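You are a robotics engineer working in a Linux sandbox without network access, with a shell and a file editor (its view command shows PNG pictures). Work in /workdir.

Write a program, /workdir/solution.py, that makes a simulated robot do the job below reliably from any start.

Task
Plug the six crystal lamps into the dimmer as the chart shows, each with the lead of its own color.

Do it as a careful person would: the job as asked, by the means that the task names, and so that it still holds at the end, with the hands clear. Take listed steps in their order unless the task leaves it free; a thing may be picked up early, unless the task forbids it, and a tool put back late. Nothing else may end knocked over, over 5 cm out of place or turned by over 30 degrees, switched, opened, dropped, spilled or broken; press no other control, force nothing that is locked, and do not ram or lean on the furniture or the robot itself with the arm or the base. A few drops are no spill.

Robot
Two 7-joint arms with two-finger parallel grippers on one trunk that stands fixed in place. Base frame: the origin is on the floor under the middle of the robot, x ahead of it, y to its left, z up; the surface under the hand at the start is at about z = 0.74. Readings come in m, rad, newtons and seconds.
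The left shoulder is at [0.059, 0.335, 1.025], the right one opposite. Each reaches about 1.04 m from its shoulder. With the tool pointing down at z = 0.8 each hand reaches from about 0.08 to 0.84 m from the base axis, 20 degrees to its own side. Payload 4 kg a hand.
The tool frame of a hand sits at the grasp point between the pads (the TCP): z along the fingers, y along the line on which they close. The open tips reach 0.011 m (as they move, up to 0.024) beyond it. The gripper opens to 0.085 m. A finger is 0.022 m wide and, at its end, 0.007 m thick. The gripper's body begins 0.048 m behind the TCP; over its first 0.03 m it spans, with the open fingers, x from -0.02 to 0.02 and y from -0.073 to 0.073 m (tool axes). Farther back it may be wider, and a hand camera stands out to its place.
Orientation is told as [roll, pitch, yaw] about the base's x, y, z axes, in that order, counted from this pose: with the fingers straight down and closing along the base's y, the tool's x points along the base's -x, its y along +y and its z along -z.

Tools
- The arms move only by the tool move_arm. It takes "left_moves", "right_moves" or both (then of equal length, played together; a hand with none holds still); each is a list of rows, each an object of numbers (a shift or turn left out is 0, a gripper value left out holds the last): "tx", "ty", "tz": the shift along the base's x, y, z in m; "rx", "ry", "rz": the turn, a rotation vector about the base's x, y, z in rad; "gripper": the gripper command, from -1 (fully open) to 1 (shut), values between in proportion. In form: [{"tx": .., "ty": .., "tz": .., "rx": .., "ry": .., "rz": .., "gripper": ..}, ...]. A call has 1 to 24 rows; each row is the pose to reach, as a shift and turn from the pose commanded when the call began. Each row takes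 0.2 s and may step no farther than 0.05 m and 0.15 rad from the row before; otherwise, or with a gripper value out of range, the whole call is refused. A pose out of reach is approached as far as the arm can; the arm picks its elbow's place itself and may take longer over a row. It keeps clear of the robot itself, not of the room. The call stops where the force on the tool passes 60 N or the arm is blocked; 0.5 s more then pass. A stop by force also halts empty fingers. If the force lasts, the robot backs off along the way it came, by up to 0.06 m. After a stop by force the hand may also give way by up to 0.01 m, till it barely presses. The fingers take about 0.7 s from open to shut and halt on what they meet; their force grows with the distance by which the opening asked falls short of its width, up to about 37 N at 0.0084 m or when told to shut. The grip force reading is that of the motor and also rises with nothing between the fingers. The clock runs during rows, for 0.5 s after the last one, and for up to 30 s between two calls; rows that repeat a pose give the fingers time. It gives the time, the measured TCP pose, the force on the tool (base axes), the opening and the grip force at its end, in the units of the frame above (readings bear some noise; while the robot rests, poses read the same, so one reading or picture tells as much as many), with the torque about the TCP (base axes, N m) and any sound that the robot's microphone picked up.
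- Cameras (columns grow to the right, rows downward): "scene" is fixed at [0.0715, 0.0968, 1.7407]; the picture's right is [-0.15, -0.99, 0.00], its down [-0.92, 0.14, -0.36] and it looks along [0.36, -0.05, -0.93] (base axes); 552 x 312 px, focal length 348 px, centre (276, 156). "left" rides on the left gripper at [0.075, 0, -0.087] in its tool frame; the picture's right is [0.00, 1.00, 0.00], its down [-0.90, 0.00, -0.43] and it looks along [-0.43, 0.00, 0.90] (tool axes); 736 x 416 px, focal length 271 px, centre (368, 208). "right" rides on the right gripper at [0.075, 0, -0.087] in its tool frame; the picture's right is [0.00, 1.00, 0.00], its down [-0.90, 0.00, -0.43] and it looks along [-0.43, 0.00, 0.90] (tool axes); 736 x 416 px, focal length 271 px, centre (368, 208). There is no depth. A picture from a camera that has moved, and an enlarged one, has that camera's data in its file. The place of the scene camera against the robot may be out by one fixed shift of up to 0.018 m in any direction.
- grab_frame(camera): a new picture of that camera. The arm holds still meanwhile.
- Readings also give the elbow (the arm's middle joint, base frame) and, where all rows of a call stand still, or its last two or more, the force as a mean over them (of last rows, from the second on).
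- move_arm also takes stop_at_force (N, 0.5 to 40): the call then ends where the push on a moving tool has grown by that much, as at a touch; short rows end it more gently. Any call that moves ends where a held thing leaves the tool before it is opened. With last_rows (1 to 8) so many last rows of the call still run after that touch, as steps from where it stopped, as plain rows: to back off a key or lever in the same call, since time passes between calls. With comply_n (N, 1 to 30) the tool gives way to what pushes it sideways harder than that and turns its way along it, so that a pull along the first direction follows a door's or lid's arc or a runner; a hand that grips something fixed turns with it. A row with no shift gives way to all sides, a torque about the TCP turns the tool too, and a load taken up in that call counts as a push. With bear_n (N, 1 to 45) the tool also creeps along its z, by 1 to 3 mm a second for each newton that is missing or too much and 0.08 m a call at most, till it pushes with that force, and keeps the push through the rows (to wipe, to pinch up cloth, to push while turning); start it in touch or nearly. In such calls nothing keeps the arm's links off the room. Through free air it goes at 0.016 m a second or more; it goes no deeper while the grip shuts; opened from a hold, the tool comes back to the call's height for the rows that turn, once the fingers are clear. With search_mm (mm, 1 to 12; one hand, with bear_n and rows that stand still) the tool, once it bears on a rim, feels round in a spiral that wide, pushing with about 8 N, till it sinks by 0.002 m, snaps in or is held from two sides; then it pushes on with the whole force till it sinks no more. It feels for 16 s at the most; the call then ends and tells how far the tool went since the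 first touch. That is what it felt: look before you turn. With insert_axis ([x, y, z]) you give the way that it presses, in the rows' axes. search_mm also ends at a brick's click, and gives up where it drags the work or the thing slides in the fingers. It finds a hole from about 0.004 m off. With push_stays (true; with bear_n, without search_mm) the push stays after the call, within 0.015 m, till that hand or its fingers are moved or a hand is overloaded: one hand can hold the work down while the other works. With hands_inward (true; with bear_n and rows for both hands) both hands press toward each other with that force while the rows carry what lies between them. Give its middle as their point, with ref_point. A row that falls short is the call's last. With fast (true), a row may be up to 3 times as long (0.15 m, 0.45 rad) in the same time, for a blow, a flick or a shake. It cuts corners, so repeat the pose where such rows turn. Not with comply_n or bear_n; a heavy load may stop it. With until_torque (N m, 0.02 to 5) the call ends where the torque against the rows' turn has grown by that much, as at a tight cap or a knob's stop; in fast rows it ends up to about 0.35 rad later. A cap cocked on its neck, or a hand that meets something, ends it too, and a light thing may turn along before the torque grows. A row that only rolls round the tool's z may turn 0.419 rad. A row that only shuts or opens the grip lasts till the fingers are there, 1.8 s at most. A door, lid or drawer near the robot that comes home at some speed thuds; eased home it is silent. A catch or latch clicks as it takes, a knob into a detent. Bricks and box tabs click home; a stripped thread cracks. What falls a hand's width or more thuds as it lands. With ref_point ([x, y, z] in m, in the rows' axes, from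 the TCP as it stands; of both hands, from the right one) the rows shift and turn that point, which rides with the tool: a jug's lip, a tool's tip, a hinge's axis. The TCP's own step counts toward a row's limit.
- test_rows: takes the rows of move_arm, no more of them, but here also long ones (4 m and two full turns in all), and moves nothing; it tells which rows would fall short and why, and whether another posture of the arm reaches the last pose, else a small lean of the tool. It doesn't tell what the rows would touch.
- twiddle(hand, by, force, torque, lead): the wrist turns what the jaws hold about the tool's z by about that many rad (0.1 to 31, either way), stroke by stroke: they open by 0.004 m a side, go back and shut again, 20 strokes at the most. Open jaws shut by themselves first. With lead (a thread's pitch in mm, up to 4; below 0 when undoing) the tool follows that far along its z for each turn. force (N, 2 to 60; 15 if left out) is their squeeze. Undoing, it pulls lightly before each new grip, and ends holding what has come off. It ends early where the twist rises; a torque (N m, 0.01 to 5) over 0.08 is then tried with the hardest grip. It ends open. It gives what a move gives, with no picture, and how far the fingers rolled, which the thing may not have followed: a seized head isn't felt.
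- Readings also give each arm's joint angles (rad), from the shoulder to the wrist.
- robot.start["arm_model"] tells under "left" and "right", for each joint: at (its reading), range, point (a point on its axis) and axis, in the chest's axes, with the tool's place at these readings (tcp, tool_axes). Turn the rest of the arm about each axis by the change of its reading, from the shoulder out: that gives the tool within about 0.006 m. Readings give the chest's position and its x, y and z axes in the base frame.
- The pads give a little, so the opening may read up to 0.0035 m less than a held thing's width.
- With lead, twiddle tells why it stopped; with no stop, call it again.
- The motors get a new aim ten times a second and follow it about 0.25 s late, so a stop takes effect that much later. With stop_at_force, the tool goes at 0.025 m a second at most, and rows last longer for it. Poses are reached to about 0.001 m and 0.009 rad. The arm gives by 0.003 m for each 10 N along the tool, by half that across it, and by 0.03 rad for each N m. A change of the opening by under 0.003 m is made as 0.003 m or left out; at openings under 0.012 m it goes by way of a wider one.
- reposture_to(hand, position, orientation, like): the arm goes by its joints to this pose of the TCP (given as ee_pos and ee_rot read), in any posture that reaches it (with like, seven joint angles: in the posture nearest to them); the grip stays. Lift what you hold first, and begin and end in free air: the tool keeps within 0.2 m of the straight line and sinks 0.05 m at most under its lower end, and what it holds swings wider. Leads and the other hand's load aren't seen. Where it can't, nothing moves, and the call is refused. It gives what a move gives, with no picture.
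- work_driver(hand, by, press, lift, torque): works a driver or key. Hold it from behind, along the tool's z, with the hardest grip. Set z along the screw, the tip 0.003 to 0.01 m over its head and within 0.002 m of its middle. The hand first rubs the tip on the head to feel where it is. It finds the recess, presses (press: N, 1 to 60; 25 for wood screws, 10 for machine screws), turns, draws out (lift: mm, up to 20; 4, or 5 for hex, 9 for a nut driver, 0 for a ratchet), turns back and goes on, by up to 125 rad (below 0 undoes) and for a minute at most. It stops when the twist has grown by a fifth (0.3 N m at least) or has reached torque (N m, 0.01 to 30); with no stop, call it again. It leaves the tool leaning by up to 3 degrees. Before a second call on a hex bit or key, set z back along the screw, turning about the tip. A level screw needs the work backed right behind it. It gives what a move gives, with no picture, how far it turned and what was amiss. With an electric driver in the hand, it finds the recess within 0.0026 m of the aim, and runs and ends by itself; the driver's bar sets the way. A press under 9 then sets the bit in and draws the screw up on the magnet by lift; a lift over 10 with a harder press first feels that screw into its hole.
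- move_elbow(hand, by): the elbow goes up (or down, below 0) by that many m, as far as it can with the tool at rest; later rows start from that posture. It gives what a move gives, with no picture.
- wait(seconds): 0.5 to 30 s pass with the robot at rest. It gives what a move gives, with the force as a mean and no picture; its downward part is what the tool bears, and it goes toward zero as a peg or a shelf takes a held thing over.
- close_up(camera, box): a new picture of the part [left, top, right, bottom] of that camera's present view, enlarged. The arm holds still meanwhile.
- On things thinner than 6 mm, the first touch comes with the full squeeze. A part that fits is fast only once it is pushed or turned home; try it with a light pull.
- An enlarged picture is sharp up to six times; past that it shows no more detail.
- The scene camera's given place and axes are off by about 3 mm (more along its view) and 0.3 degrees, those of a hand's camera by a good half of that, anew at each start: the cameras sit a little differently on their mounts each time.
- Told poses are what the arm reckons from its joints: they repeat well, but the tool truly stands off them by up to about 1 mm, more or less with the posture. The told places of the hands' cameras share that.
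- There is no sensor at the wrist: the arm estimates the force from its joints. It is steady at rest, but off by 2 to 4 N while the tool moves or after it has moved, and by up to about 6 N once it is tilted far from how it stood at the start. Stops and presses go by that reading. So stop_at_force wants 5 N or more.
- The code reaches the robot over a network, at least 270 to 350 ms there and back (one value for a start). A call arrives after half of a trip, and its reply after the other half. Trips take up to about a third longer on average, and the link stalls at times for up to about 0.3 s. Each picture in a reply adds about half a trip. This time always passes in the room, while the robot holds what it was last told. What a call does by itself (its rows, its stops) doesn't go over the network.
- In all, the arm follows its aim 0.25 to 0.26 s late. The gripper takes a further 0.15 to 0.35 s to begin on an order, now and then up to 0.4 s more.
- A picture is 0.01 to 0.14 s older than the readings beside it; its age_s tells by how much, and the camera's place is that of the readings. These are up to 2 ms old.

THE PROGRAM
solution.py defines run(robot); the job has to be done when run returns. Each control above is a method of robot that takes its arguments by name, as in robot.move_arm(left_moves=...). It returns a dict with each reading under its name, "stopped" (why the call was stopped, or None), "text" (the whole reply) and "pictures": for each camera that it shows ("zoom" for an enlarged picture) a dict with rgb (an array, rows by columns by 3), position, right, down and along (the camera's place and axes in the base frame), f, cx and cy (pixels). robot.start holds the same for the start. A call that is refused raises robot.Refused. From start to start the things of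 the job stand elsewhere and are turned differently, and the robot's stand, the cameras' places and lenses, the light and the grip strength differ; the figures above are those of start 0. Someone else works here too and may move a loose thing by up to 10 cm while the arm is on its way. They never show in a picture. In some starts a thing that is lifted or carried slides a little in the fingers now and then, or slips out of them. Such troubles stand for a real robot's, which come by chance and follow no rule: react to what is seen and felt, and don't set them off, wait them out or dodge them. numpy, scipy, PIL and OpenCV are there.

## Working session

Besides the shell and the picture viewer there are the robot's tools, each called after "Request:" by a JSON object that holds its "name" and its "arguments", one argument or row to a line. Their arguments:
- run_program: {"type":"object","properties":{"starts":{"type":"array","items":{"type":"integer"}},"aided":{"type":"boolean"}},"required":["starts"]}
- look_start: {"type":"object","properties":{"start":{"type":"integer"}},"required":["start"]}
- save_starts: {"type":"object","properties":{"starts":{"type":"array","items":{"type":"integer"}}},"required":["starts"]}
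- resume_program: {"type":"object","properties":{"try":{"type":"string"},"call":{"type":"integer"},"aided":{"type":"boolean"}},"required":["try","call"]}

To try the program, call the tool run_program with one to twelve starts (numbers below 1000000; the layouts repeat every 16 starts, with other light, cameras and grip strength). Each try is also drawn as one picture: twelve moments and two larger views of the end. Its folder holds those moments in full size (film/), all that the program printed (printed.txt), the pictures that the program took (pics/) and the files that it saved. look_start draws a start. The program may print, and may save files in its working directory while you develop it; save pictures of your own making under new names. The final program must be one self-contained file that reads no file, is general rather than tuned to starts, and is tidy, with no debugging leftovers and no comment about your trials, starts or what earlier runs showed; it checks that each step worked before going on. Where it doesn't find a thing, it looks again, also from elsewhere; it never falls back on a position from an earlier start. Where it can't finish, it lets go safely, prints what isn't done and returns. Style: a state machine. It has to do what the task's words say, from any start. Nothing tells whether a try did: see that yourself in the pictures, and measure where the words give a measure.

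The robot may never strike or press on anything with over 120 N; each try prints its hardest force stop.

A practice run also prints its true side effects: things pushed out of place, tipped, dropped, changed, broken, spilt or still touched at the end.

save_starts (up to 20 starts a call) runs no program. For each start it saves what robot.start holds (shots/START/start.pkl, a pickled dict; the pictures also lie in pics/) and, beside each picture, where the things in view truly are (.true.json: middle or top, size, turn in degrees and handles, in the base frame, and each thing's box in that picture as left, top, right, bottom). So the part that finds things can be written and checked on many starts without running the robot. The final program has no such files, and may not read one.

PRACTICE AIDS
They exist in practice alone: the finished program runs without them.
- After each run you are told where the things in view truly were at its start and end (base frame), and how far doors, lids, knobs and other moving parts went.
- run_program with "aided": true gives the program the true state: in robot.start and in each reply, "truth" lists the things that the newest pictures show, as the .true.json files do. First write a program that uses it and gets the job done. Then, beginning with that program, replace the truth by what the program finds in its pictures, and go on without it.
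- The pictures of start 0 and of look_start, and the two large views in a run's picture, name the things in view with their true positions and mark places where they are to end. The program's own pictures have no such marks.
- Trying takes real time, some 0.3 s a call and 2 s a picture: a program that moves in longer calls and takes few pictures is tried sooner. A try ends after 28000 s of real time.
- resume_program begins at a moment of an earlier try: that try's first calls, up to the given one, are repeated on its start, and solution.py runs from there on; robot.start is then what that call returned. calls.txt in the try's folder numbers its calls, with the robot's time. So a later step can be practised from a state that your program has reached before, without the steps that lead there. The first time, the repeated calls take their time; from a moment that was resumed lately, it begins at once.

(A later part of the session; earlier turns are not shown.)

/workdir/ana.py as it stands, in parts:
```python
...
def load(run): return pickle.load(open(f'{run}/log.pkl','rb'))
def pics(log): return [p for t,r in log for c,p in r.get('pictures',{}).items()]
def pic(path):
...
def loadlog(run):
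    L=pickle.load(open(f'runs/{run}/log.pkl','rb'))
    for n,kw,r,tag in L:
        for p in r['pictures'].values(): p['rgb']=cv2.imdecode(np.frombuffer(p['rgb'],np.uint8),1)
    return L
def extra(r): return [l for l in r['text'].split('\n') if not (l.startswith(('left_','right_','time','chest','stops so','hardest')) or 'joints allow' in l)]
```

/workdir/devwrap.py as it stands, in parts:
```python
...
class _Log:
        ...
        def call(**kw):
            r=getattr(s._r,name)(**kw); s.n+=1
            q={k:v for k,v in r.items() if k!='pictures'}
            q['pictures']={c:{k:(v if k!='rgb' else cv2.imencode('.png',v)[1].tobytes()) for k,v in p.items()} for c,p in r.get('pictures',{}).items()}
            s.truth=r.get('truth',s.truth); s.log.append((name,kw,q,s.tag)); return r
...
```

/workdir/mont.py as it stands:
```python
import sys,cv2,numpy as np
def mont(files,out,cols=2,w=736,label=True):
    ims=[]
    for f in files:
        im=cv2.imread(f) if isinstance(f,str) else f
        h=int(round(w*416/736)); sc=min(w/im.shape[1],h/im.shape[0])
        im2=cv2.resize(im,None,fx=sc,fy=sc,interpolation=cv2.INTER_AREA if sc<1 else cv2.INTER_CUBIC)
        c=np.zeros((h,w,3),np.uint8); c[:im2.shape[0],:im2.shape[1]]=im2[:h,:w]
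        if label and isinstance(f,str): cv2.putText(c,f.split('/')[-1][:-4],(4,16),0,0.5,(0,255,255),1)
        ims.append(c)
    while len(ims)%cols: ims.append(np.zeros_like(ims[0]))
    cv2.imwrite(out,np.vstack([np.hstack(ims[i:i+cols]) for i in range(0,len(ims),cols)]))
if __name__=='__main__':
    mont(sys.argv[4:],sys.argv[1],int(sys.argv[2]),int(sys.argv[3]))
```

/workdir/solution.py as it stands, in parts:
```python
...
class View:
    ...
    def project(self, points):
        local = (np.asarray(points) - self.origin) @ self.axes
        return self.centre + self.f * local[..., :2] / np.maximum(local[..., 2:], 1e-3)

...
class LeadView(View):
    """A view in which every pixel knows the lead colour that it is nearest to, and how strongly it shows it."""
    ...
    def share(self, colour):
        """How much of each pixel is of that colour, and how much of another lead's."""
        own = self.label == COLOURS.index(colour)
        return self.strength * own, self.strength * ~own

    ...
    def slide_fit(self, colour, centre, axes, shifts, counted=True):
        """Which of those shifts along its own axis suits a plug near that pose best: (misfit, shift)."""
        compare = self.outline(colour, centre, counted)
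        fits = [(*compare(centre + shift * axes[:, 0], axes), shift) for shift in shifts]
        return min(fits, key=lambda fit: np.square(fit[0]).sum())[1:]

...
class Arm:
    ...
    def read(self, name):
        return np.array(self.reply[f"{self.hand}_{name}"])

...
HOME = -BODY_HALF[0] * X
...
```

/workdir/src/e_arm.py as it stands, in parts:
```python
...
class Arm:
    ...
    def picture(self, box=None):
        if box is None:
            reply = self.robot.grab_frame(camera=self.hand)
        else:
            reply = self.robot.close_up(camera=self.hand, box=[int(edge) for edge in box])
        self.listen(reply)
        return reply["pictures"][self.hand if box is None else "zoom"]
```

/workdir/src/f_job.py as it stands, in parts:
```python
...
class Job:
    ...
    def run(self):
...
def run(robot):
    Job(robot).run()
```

View /workdir/runs/017_start0/film.png

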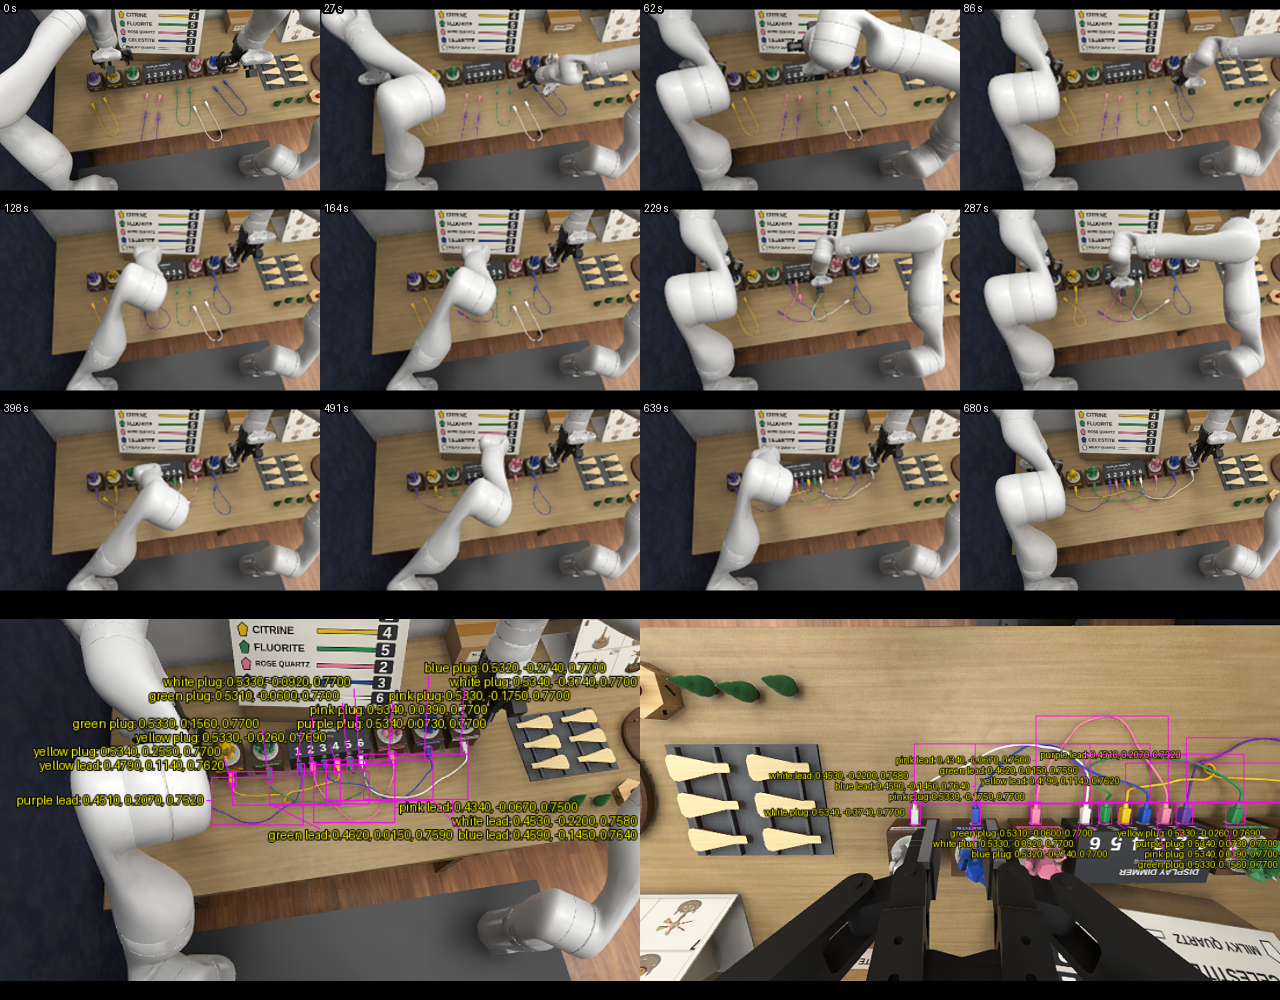

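```bash
cd /workdir
cat > ev.py <<'E'
import sys
from ana import *
np.set_printoptions(precision=3,suppress=True,linewidth=200)
L=loadlog(sys.argv[1]); a,b=int(sys.argv[2]),int(sys.argv[3]); col=sys.argv[4] if len(sys.argv)>4 else None
for i in range(a-1,b):
    n,kw,r,tag=L[i]; h='left' if 'left_moves' in kw or kw.get('camera')=='left' or kw.get('hand')=='left' else 'right'
    s=f"{i+1} {tag} {n[:4]} {h[0]}"
    if h+'_ee_pos' in r: s+=f" {np.array(r[h+'_ee_pos'])} {np.round(r[h+'_ee_rot'],2)} F{np.round(r[h+'_ft_force']).astype(int)} g{r[h+'_finger_gap']*1000:.1f} {r['stopped'] or ''} {r.get('heard') or ''} "+' '.join(x[:110] for x in extra(r) if 'reach' in x or 'short' in x or 'lean' in x)
    if col and 'truth' in r: s+=' '+' '.join(f"{np.round(np.array(t['centre'])*1000,1)}y{t['yaw']+90:.0f}t{t.get('tilt',0):.0f}" for t in r['truth'] if t['name']==col+' plug')
    print(s)
E
python3 ev.py 017_start0 213 223 green; python3 ev.py 017_start0 318 327 blue; python3 ev.py 017_start1 22 25;  python3 - <<'E'
from ana import *
L=loadlog('017_start0'); last=None
for i,(n,kw,r,tag) in enumerate(L):
    for t in r.get('truth',[]):
        if t['name']=='green plug' and abs(t['centre'][1]+0.06)<0.004 and t['centre'][2]>0.765:
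            k=(round(t['centre'][0],3))
            if k!=last: print(i+1,tag,t)
            last=k
E
```

```text
213 approach grab l [534. -60. 770.]y0t90 [490. -67. 746.]y-25t90
214 grasp move l [ 0.484 -0.066  0.788] [ 0.  -0.1  0. ] F[2 0 0] g24.1    [534. -60. 770.]y0t90 [490. -67. 746.]y-25t90
215 grasp move l [ 0.484 -0.064  0.769] [ 0.   -0.1   0.01] F[ 1  0 -1] g24.1    [534. -60. 770.]y0t90 [491. -65. 746.]y-25t90
216 grasp move l [ 0.485 -0.064  0.769] [ 0.   -0.1   0.01] F[ 1  0 -1] g13.3    [534. -60. 770.]y0t90 [492. -64. 747.]y1t90
217 grasp move l [ 0.455 -0.064  0.771] [ 0.   -0.1   0.01] F[ 2  1 -3] g13.3    [534. -60. 770.]y0t90 [462. -64. 748.]y1t90
218 grasp move l [ 0.454 -0.065  0.802] [ 0.   -0.1   0.01] F[ 1  0 -2] g13.3    [534. -60. 770.]y0t89 [462. -64. 779.]y1t90
219 carry move l [ 0.454 -0.065  0.832] [ 0.   -0.1   0.01] F[ 3  1 -2] g13.3    [534. -60. 770.]y0t89 [462. -65. 810.]y1t90
220 carry move l [0.463 0.099 0.83 ] [-0.1 -0.1 -0. ] F[  7 -21  -8] g13.3 stopped in row 9 (left hand): the arm was blocked; the commanded pose is now the measured one   [533. -57. 771.]y-8t87 [470.  97. 807.]y0t90
221 recover move l [0.446 0.097 0.831] [-0.1  -0.11 -0.  ] F[ 12 -27 -11] g13.3    [532. -57. 771.]y-8t87 [454.  95. 808.]y0t91
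222 recover move l [0.447 0.101 0.775] [-0.1  -0.12  0.  ] F[  7 -17   0] g12.9    [532. -57. 771.]y-8t88 [455.  98. 753.]y0t91
223 recover move l [0.449 0.095 0.778] [-0.11 -0.12 -0.  ] F[ 2 -2 -1] g24.1    [532. -58. 770.]y-6t89 [456.  96. 756.]y-5t104
318 approach grab r 
319 grasp move r [ 0.464 -0.268  0.789] [-0.   -0.1  -0.42] F[0 0 0] g24.1    
320 grasp move r [ 0.464 -0.269  0.77 ] [ 0.   -0.1  -0.43] F[1 0 4] g24.1    
321 grasp move r [ 0.464 -0.269  0.769] [ 0.   -0.1  -0.43] F[0 1 3] g13.3    
322 grasp move r [ 0.459 -0.264  0.774] [ 0.01 -0.12 -0.43] F[4 1 1] g13.6 stopped in row 3 (right hand): the held thing left the tool; the commanded pose is now the measured one   
323 grasp move r [ 0.459 -0.264  0.802] [ 0.01 -0.12 -0.43] F[ 7  0 -5] g13.6    
324 carry move r [ 0.464 -0.263  0.827] [ 0.02 -0.12 -0.42] F[ 18   2 -17] g13.6    
325 carry move r [ 0.461 -0.263  0.831] [ 0.02 -0.12 -0.42] F[ 25   2 -24] g13.6    
326 carry move r [ 0.471 -0.229  0.82 ] [-0.06 -0.14 -0.35] F[ 14 -11 -12] g13.6 stopped in row 5 (right hand): the force on the tool passed its limit at 65 N (the readings are from after the stop); the commanded pose is now the measured one   
327 recover move r [ 0.459 -0.233  0.82 ] [-0.05 -0.15 -0.35] F[ 34 -15 -18] g13.6    
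22 measure_row grab l
23 measure_row move l [0.396 0.03  0.889] [-0.   -0.62  0.  ] F[ 2  0 -1] g85.3   left hand out of reach, approached as far as the arm can: row 3 (row 3: the arm would meet the robot's body; s
24 measure_row move l [0.396 0.029 0.888] [-0.   -0.62  0.  ] F[ 3  0 -1] g85.3   left hand out of reach, approached as far as the arm can: row 1 (row 1: the arm would meet the robot's body; s
25 measure_row move l [0.396 0.029 0.888] [-0.   -0.62  0.  ] F[ 3  0 -1] g85.3   left hand out of reach, approached as far as the arm can: row 1 (row 1: the arm would meet the robot's body; s
135 carry {'name': 'green plug', 'centre': [0.468, -0.061, 0.811], 'size': [0.013, 0.013, 0.046], 'yaw': -90.0, 'tilt': 90, 'foot_top_z': [0.804, 0.817]}
136 carry {'name': 'green plug', 'centre': [0.517, -0.06, 0.79], 'size': [0.013, 0.013, 0.046], 'yaw': -90.0, 'tilt': 90, 'foot_top_z': [0.783, 0.796]}
137 insert {'name': 'green plug', 'centre': [0.516, -0.059, 0.771], 'size': [0.013, 0.013, 0.046], 'yaw': -90.0, 'tilt': 90, 'foot_top_z': [0.764, 0.778]}
138 insert {'name': 'green plug', 'centre': [0.52, -0.061, 0.77], 'size': [0.013, 0.013, 0.046], 'yaw': -90.0, 'tilt': 90, 'foot_top_z': [0.763, 0.777]}
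139 insert {'name': 'green plug', 'centre': [0.522, -0.059, 0.772], 'size': [0.013, 0.013, 0.046], 'yaw': -90.0, 'tilt': 90, 'foot_top_z': [0.765, 0.778]}
140 insert {'name': 'green plug', 'centre': [0.534, -0.06, 0.77], 'size': [0.013, 0.013, 0.046], 'yaw': -90.0, 'tilt': 90, 'foot_top_z': [0.763, 0.777]}
220 carry {'name': 'green plug', 'centre': [0.533, -0.057, 0.771], 'size': [0.013, 0.013, 0.046], 'yaw': -98.0, 'tilt': 87, 'foot_top_z': [0.763, 0.779]}
221 recover {'name': 'green plug', 'centre': [0.532, -0.057, 0.771], 'size': [0.013, 0.013, 0.046], 'yaw': -98.0, 'tilt': 87, 'foot_top_z': [0.763, 0.779]}
226 look {'name': 'green plug', 'centre': [0.531, -0.059, 0.77], 'size': [0.013, 0.013, 0.046], 'yaw': -90.0, 'tilt': 90, 'foot_top_z': [0.762, 0.778]}
```

```bash
cd /workdir && cat > pv.py <<'E'
import sys
from ana import *
from mont import mont
# pv.py run:call[:x0,y0,x1,y1] ...   (pictures turned upright)
ims=[];C={}
for a in sys.argv[1:]:
    run,c,*box=a.split(':'); c=int(c)
    if run not in C: C[run]=loadlog(run)
    L=C[run]
    i=max(i for i in range(c) if L[i][0] in('grab_frame','close_up')) if not L[c-1][2]['pictures'] else c-1
    P=L[i][2]['pictures']; cam=L[i][1].get('camera'); p=P.get('zoom') or P.get(cam) or P[box[0] if box and box[0] in P else list(P)[0]]
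    im=p['rgb'][:250,120:616] if not box else p['rgb']
    im=np.ascontiguousarray(im[::-1,::-1,::-1]); cv2.putText(im,f'{run[-7:]} {i+1}',(4,14),0,0.45,(0,255,255),1); ims.append(im)
mont(ims,'v/a.png',2 if len(ims)<5 else 3,736 if len(ims)<5 else 600,False)
E
python3 - <<'E'
from ana import *
L=loadlog('017_start0'); print([(i+1,n,list(r['pictures'])) for i,(n,kw,r,t) in enumerate(L) if 203<i<228])
E
python3 pv.py 017_start0:207 017_start0:213 017_start0:315 017_start0:318
```

```text
[(205, 'move_arm', []), (206, 'grab_frame', ['left']), (207, 'grab_frame', ['right']), (208, 'move_arm', []), (209, 'move_arm', []), (210, 'move_arm', []), (211, 'grab_frame', ['left']), (212, 'move_arm', []), (213, 'grab_frame', ['left']), (214, 'move_arm', []), (215, 'move_arm', []), (216, 'move_arm', []), (217, 'move_arm', []), (218, 'move_arm', []), (219, 'move_arm', []), (220, 'move_arm', []), (221, 'move_arm', []), (222, 'move_arm', []), (223, 'move_arm', []), (224, 'move_arm', []), (225, 'move_arm', []), (226, 'move_arm', []), (227, 'grab_frame', ['left']), (228, 'move_arm', [])]
```

View /workdir/v/a.png

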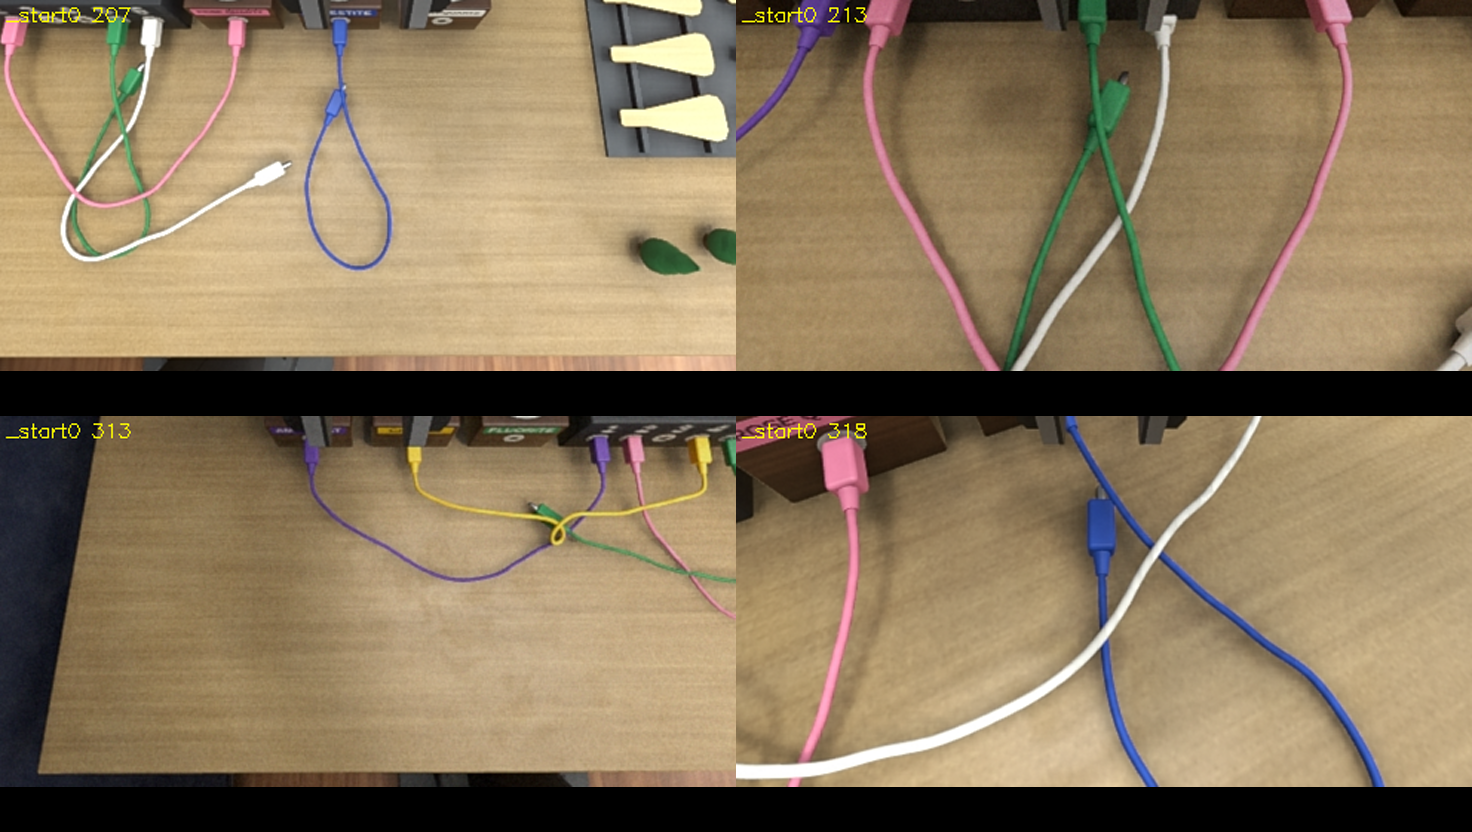

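```bash
cd /workdir && python3 pv.py 017_start3:172 017_start3:394 017_start3:430 017_start3:268 017_start3:299 017_start2:190 017_start2:243 017_start0:232 017_start3:488; python3 ev.py 017_start3 394 406 | cut -c1-150;  python3 ev.py 017_start3 431 443 | cut -c1-150; python3 ev.py 017_start2 191 203 green | cut -c1-190; python3 ev.py 017_start0 233 256 green | cut -c1-190
```

```text
394 approach grab r
395 grasp move r [ 0.431 -0.232  0.789] [ 0.   -0.1  -0.74] F[1 0 0] g24.0   
396 grasp move r [ 0.432 -0.232  0.771] [ 0.   -0.1  -0.74] F[-1 -2  6] g24.0   
397 grasp move r [ 0.433 -0.231  0.771] [ 0.   -0.1  -0.73] F[ 1 -1  6] g13.2   
398 grasp move r [ 0.431 -0.232  0.798] [-0.   -0.1  -0.73] F[ 0  2 -2] g13.2   
399 carry move r [ 0.411 -0.231  0.833] [-0.   -0.1  -0.73] F[ 0 -1 -1] g13.2   
400 carry move r [0.412 0.056 0.836] [ 0.  -0.1 -0. ] F[-1  0 -1] g12.7   
401 carry move r [0.461 0.055 0.815] [ 0.  -0.1  0. ] F[ 0  0 -1] g12.7   
402 insert move r [0.46  0.057 0.795] [-0.  -0.1  0. ] F[ 0  0 -1] g12.7   
403 insert move r [0.464 0.056 0.796] [ 0.  -0.1  0. ] F[-3 -1 -1] g12.7   
404 insert move r [0.466 0.056 0.795] [ 0.  -0.1 -0. ] F[-1  0 -1] g12.7   
405 insert move r [0.466 0.057 0.795] [ 0.   -0.09  0.  ] F[-2 -1 -2] g12.7 stopped in row 7 (right hand): the force on the tool changed by as much as
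406 insert move r [0.467 0.057 0.794] [-0.01 -0.07  0.01] F[ 0  0 -1] g13.2 stopped in row 12 (right hand): the force on the tool changed by as much a
431 grasp move l [0.39  0.045 0.789] [ 0.   -0.1   0.87] F[1 2 2] g24.0   
432 grasp move l [0.39  0.046 0.769] [ 0.   -0.1   0.87] F[1 2 2] g23.5   
433 grasp move l [0.39  0.046 0.769] [ 0.   -0.1   0.87] F[1 2 2] g13.2   
434 grasp move l [0.371 0.022 0.77 ] [ 0.   -0.1   0.87] F[1 2 1] g13.2   
435 grasp move l [0.37  0.022 0.801] [ 0.   -0.1   0.87] F[ 0  2 -1] g13.2   
436 carry move l [0.37  0.023 0.832] [ 0.   -0.1   0.87] F[1 1 0] g12.7   
437 carry move l [0.412 0.056 0.833] [ 0.  -0.1  0. ] F[-1  0  0] g13.2   
438 carry move l [0.46  0.056 0.812] [ 0.  -0.1 -0. ] F[0 0 1] g13.2   
439 insert move l [0.46  0.056 0.794] [ 0.  -0.1 -0. ] F[0 1 1] g13.2   
440 insert move l [0.463 0.056 0.793] [ 0.  -0.1  0. ] F[0 2 0] g13.2   
441 insert move l [0.466 0.056 0.794] [-0.   -0.11 -0.  ] F[0 1 1] g13.2   
442 insert move l [0.469 0.056 0.795] [ 0.  -0.1 -0. ] F[-1  2  1] g12.7 stopped in row 8 (left hand): the force on the tool changed by as much as was
443 insert move l [0.47  0.056 0.795] [ 0.   -0.07 -0.  ] F[-1  1  0] g12.7 stopped in row 11 (left hand): the force on the tool changed by as much as
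191 grasp move l [ 0.421 -0.081  0.788] [-0.   -0.1  -0.08] F[0 1 1] g22.7    [ 534. -110.  770.]y0t90 [427. -80. 746.]y-5t90
192 grasp move l [ 0.421 -0.081  0.769] [-0.   -0.1  -0.08] F[1 1 1] g22.7    [ 534. -110.  770.]y0t90 [426. -80. 747.]y-5t93
193 grasp move l [ 0.421 -0.081  0.77 ] [-0.   -0.1  -0.08] F[1 1 1] g13.2    [ 534. -110.  770.]y0t90 [426. -81. 748.]y-4t95
194 grasp move l [ 0.421 -0.081  0.799] [-0.   -0.1  -0.08] F[ 0  1 -1] g13.2    [ 534. -110.  770.]y0t90 [426. -81. 777.]y-4t95
195 carry move l [ 0.422 -0.081  0.834] [-0.   -0.1  -0.08] F[0 2 0] g13.2    [ 534. -110.  770.]y0t90 [427. -81. 811.]y-4t95
196 carry move l [0.461 0.104 0.833] [-0.   -0.1   0.01] F[0 1 0] g13.2    [ 534. -110.  770.]y0t90 [466. 105. 810.]y1t95
197 carry move l [0.511 0.104 0.813] [ 0.  -0.1 -0. ] F[-1  1  0] g13.2    [ 534. -110.  770.]y0t90 [516. 104. 790.]y0t95
198 insert move l [0.511 0.105 0.795] [-0.  -0.1 -0. ] F[-1  2  1] g13.2    [ 534. -110.  770.]y0t90 [516. 105. 772.]y0t95
199 insert move l [0.513 0.104 0.794] [ 0.   -0.11 -0.  ] F[-1  1  0] g13.2    [ 534. -110.  770.]y0t90 [518. 104. 772.]y0t95
200 insert move l [0.515 0.104 0.795] [ 0.  -0.1 -0. ] F[-1  1  0] g12.7    [ 534. -110.  770.]y0t90 [520. 105. 772.]y0t95
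201 insert move l [0.52  0.104 0.795] [ 0.   -0.09  0.  ] F[-2  1  0] g12.7 stopped in row 7 (left hand): the force on the tool changed by as much as was asked; the commanded pose now lies o
202 insert move l [0.52  0.103 0.795] [ 0.   -0.06  0.  ] F[-1  1  0] g12.7 stopped in row 9 (left hand): the force on the tool changed by as much as was asked; the commanded pose now lies o
203 insert move l [0.511 0.104 0.796] [-0.  -0.1  0. ] F[0 0 0] g12.7    [ 534. -110.  770.]y0t90 [516. 105. 773.]y0t95
233 grasp move l [0.453 0.102 0.79 ] [ 0.   -0.1   0.79] F[ 3 -1 -1] g23.1    [531. -59. 770.]y0t90 [456. 105. 752.]y264t105
234 grasp move l [0.453 0.103 0.769] [ 0.   -0.1   0.78] F[1 0 0] g23.4    [531. -59. 770.]y0t90 [458. 104. 749.]y-72t100
235 grasp move l [0.453 0.103 0.769] [ 0.   -0.1   0.78] F[0 1 0] g13.3    [531. -59. 770.]y0t90 [455. 106. 750.]y-34t100
236 grasp move l [0.453 0.103 0.799] [ 0.   -0.1   0.78] F[ 2  0 -2] g13.3    [531. -59. 770.]y0t90 [455. 106. 780.]y-34t100
237 carry move l [0.453 0.103 0.833] [ 0.   -0.1   0.78] F[ 2  1 -2] g13.3    [531. -59. 770.]y0t90 [456. 106. 813.]y-34t100
238 carry move l [0.46  0.156 0.833] [-0.  -0.1  0. ] F[ 2  1 -2] g13.3    [531. -59. 770.]y0t90 [464. 156. 814.]y-80t100
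239 carry move l [0.511 0.154 0.812] [-0.  -0.1  0. ] F[ 0  0 -1] g13.3    [531. -59. 770.]y0t90 [515. 154. 793.]y-80t100
240 insert move l [0.509 0.157 0.793] [ 0.   -0.11 -0.  ] F[ 2 -1  0] g13.3    [531. -59. 770.]y0t90 [513. 157. 774.]y-79t101
241 insert move l [0.513 0.154 0.795] [-0.  -0.1 -0. ] F[ 1  0 -1] g13.3    [531. -59. 770.]y0t90 [517. 154. 775.]y-81t100
242 insert move l [0.516 0.155 0.794] [ 0.  -0.1 -0. ] F[ 1  0 -1] g13.3    [531. -59. 770.]y0t90 [520. 155. 774.]y-79t100
243 insert move l [0.521 0.155 0.794] [ 0.01 -0.09 -0.  ] F[0 0 0] g13.3 stopped in row 9 (left hand): the force on the tool changed by as much as was asked; the commanded pose now lies on t
244 insert move l [0.522 0.155 0.794] [ 0.01 -0.06 -0.  ] F[ 1  0 -1] g12.9 stopped in row 11 (left hand): the force on the tool changed by as much as was asked; the commanded pose now lies 
245 insert move l [0.511 0.155 0.795] [ 0.  -0.1 -0. ] F[ 3  1 -1] g12.9    [531. -59. 770.]y0t90 [514. 155. 777.]y-90t102
246 insert move l [0.513 0.156 0.796] [ 0.   -0.11 -0.  ] F[ 1  0 -1] g12.9    [531. -59. 770.]y0t90 [516. 156. 777.]y270t103
247 insert move l [0.515 0.155 0.796] [ 0.  -0.1 -0. ] F[ 0  1 -1] g12.9    [531. -59. 770.]y-1t90 [519. 155. 777.]y-90t102
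248 insert move l [0.522 0.155 0.797] [ 0.   -0.09 -0.  ] F[ 0  0 -1] g12.9 stopped in row 9 (left hand): the force on the tool changed by as much as was asked; the commanded pose now lies o
249 insert move l [0.522 0.155 0.796] [ 0.   -0.06  0.  ] F[ 0  0 -1] g12.9 stopped in row 10 (left hand): the force on the tool changed by as much as was asked; the commanded pose now lies 
250 insert move l [0.522 0.155 0.796] [ 0.   -0.06  0.  ] F[ 1  0 -1] g24.1    [531. -59. 770.]y-1t90 [508. 168. 747.]y124t86
251 insert move l [0.522 0.155 0.832] [ 0.   -0.06  0.  ] F[ 2  2 -1] g24.1    [531. -59. 770.]y-1t90 [508. 168. 747.]y124t86
252 seat move l [0.496 0.155 0.826] [-0.  -0.1  0. ] F[ 2  2 -1] g24.1    [531. -59. 770.]y-1t90 [508. 168. 747.]y124t86
253 seat move l [0.496 0.156 0.79 ] [ 0.01 -0.1   0.  ] F[2 0 0] g24.1    [531. -59. 770.]y-1t90 [508. 168. 747.]y124t86
254 seat move l [0.496 0.155 0.79 ] [ 0.  -0.1  0. ] F[2 0 1] g7.7    [531. -59. 770.]y-1t90 [508. 168. 747.]y124t86
255 seat move l [0.532 0.155 0.792] [ 0.  -0.1  0. ] F[1 1 0] g7.7    [531. -59. 770.]y-1t90 [508. 168. 747.]y124t86
256 seat move l [0.532 0.155 0.792] [ 0.  -0.1  0. ] F[ 1  1 -1] g23.4    [531. -59. 770.]y-1t90 [508. 168. 747.]y124t86
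```

View /workdir/v/a.png

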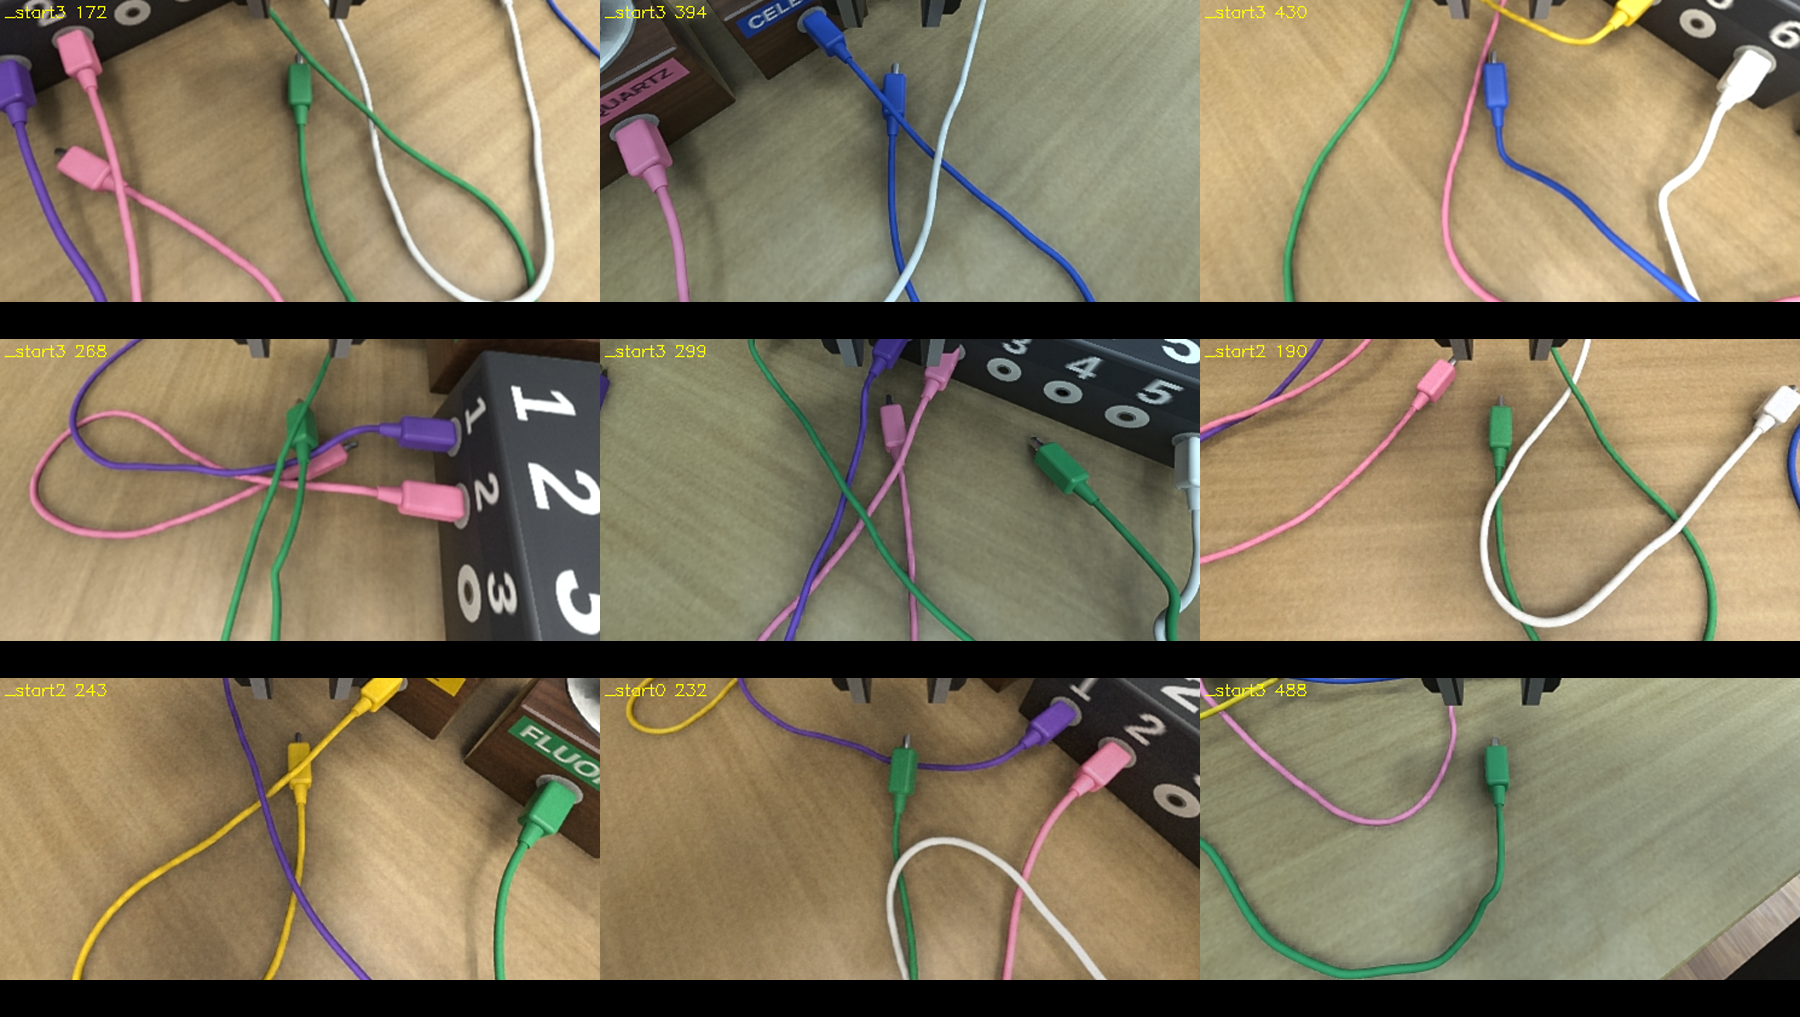

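```bash
cd /workdir
cat > t_check.py <<'E'
import sys,pickle
from ana import *
exec(open('solution.py').read().split('# ---------------- dev')[0])
ims=[]
for run in sys.argv[1:]:
    L=loadlog(run); T=pickle.load(open(f'runs/{run}/trace.pkl','rb')); t=[t for t in T if t['state']=='check'][-1]
    V=[];tr=[]
    for n,kw,r,tag in L[t['n0']:t['n1']]:
        if n=='grab_frame': V.append(LeadView(r['pictures'][kw['camera']],t['mounts'][kw['camera']],t['F']))
        tr+=r.get('truth',[])
    out=[]
    for end,s in t['sockets'].items():
        v=min(V,key=lambda v:abs(v.origin[1]-s[1]))
        x=[u['centre'][0] for u in tr if u['name']==end[0]+' plug' and abs(u['centre'][1]-s[1])<0.01]
        hit=v.origin[0]+v.directions[...,0]*(s[2]-v.origin[2])/np.minimum(v.directions[...,2],-1e-3)
        m,d=v.slide_fit(end[0],s+HOME,np.eye(3),np.arange(-0.01,0.004,0.00025),hit<s[0]-0.016)
        out.append(f"{end[0][:2]}{end[1][0]} {d*1000:.1f}/{(x[-1]-t['F']+0.013)*1000 if x else np.nan:.0f}({m:.2f})")
        u,w=v.project(s+HOME).astype(int); c=v.rgb[w-45:w+35,max(u-25,0):u+25]; sh=v.share(end[0])[0][w-45:w+35,max(u-25,0):u+25]
        im=np.vstack([c[...,::-1],np.dstack([sh*255]*3).astype(np.uint8)]); ims.append(cv2.resize(im,(125,400),interpolation=cv2.INTER_CUBIC))
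    print(run,' '.join(out))
cv2.imwrite('v/a.png',np.vstack([np.hstack(ims[i:i+12]) for i in range(0,len(ims),12)]))
E
python3 t_check.py 017_start0 017_start2 017_start3
```

```text
017_start0 pul 2.0/-1(0.31) pup -0.5/-0(0.10) yel 1.3/-0(0.21) yep -2.0/-1(0.11) grl 2.0/-1(0.19) grp 0.3/-3(0.17) pil -1.2/-1(0.15) pip -3.5/-0(0.12) bll 0.8/nan(0.17) blp 0.3/nan(0.14) whl 1.5/-0(0.17) whp -0.5/-1(0.10)
017_start2 pul 2.0/-0(0.16) pup 0.5/-0(0.13) yel 1.0/-1(0.14) yep -0.7/-0(0.14) grl 1.5/-1(0.17) grp 0.8/-0(0.17) pil 0.0/-0(0.14) pip -1.5/-0(0.17) bll 1.5/nan(0.14) blp 0.8/nan(0.18) whl 1.5/-0(0.12) whp 0.3/-0(0.11)
017_start3 pul 0.8/-1(0.12) pup -1.5/-2(0.09) yel 1.3/-2(0.30) yep -1.0/-1(0.12) grl 2.3/-2(0.24) grp 2.8/-2(0.46) pil 0.0/-1(0.17) pip -4.0/-2(0.22) bll -0.2/nan(0.15) blp 0.3/nan(0.12) whl 1.0/-1(0.18) whp -1.2/-1(0.14)
```

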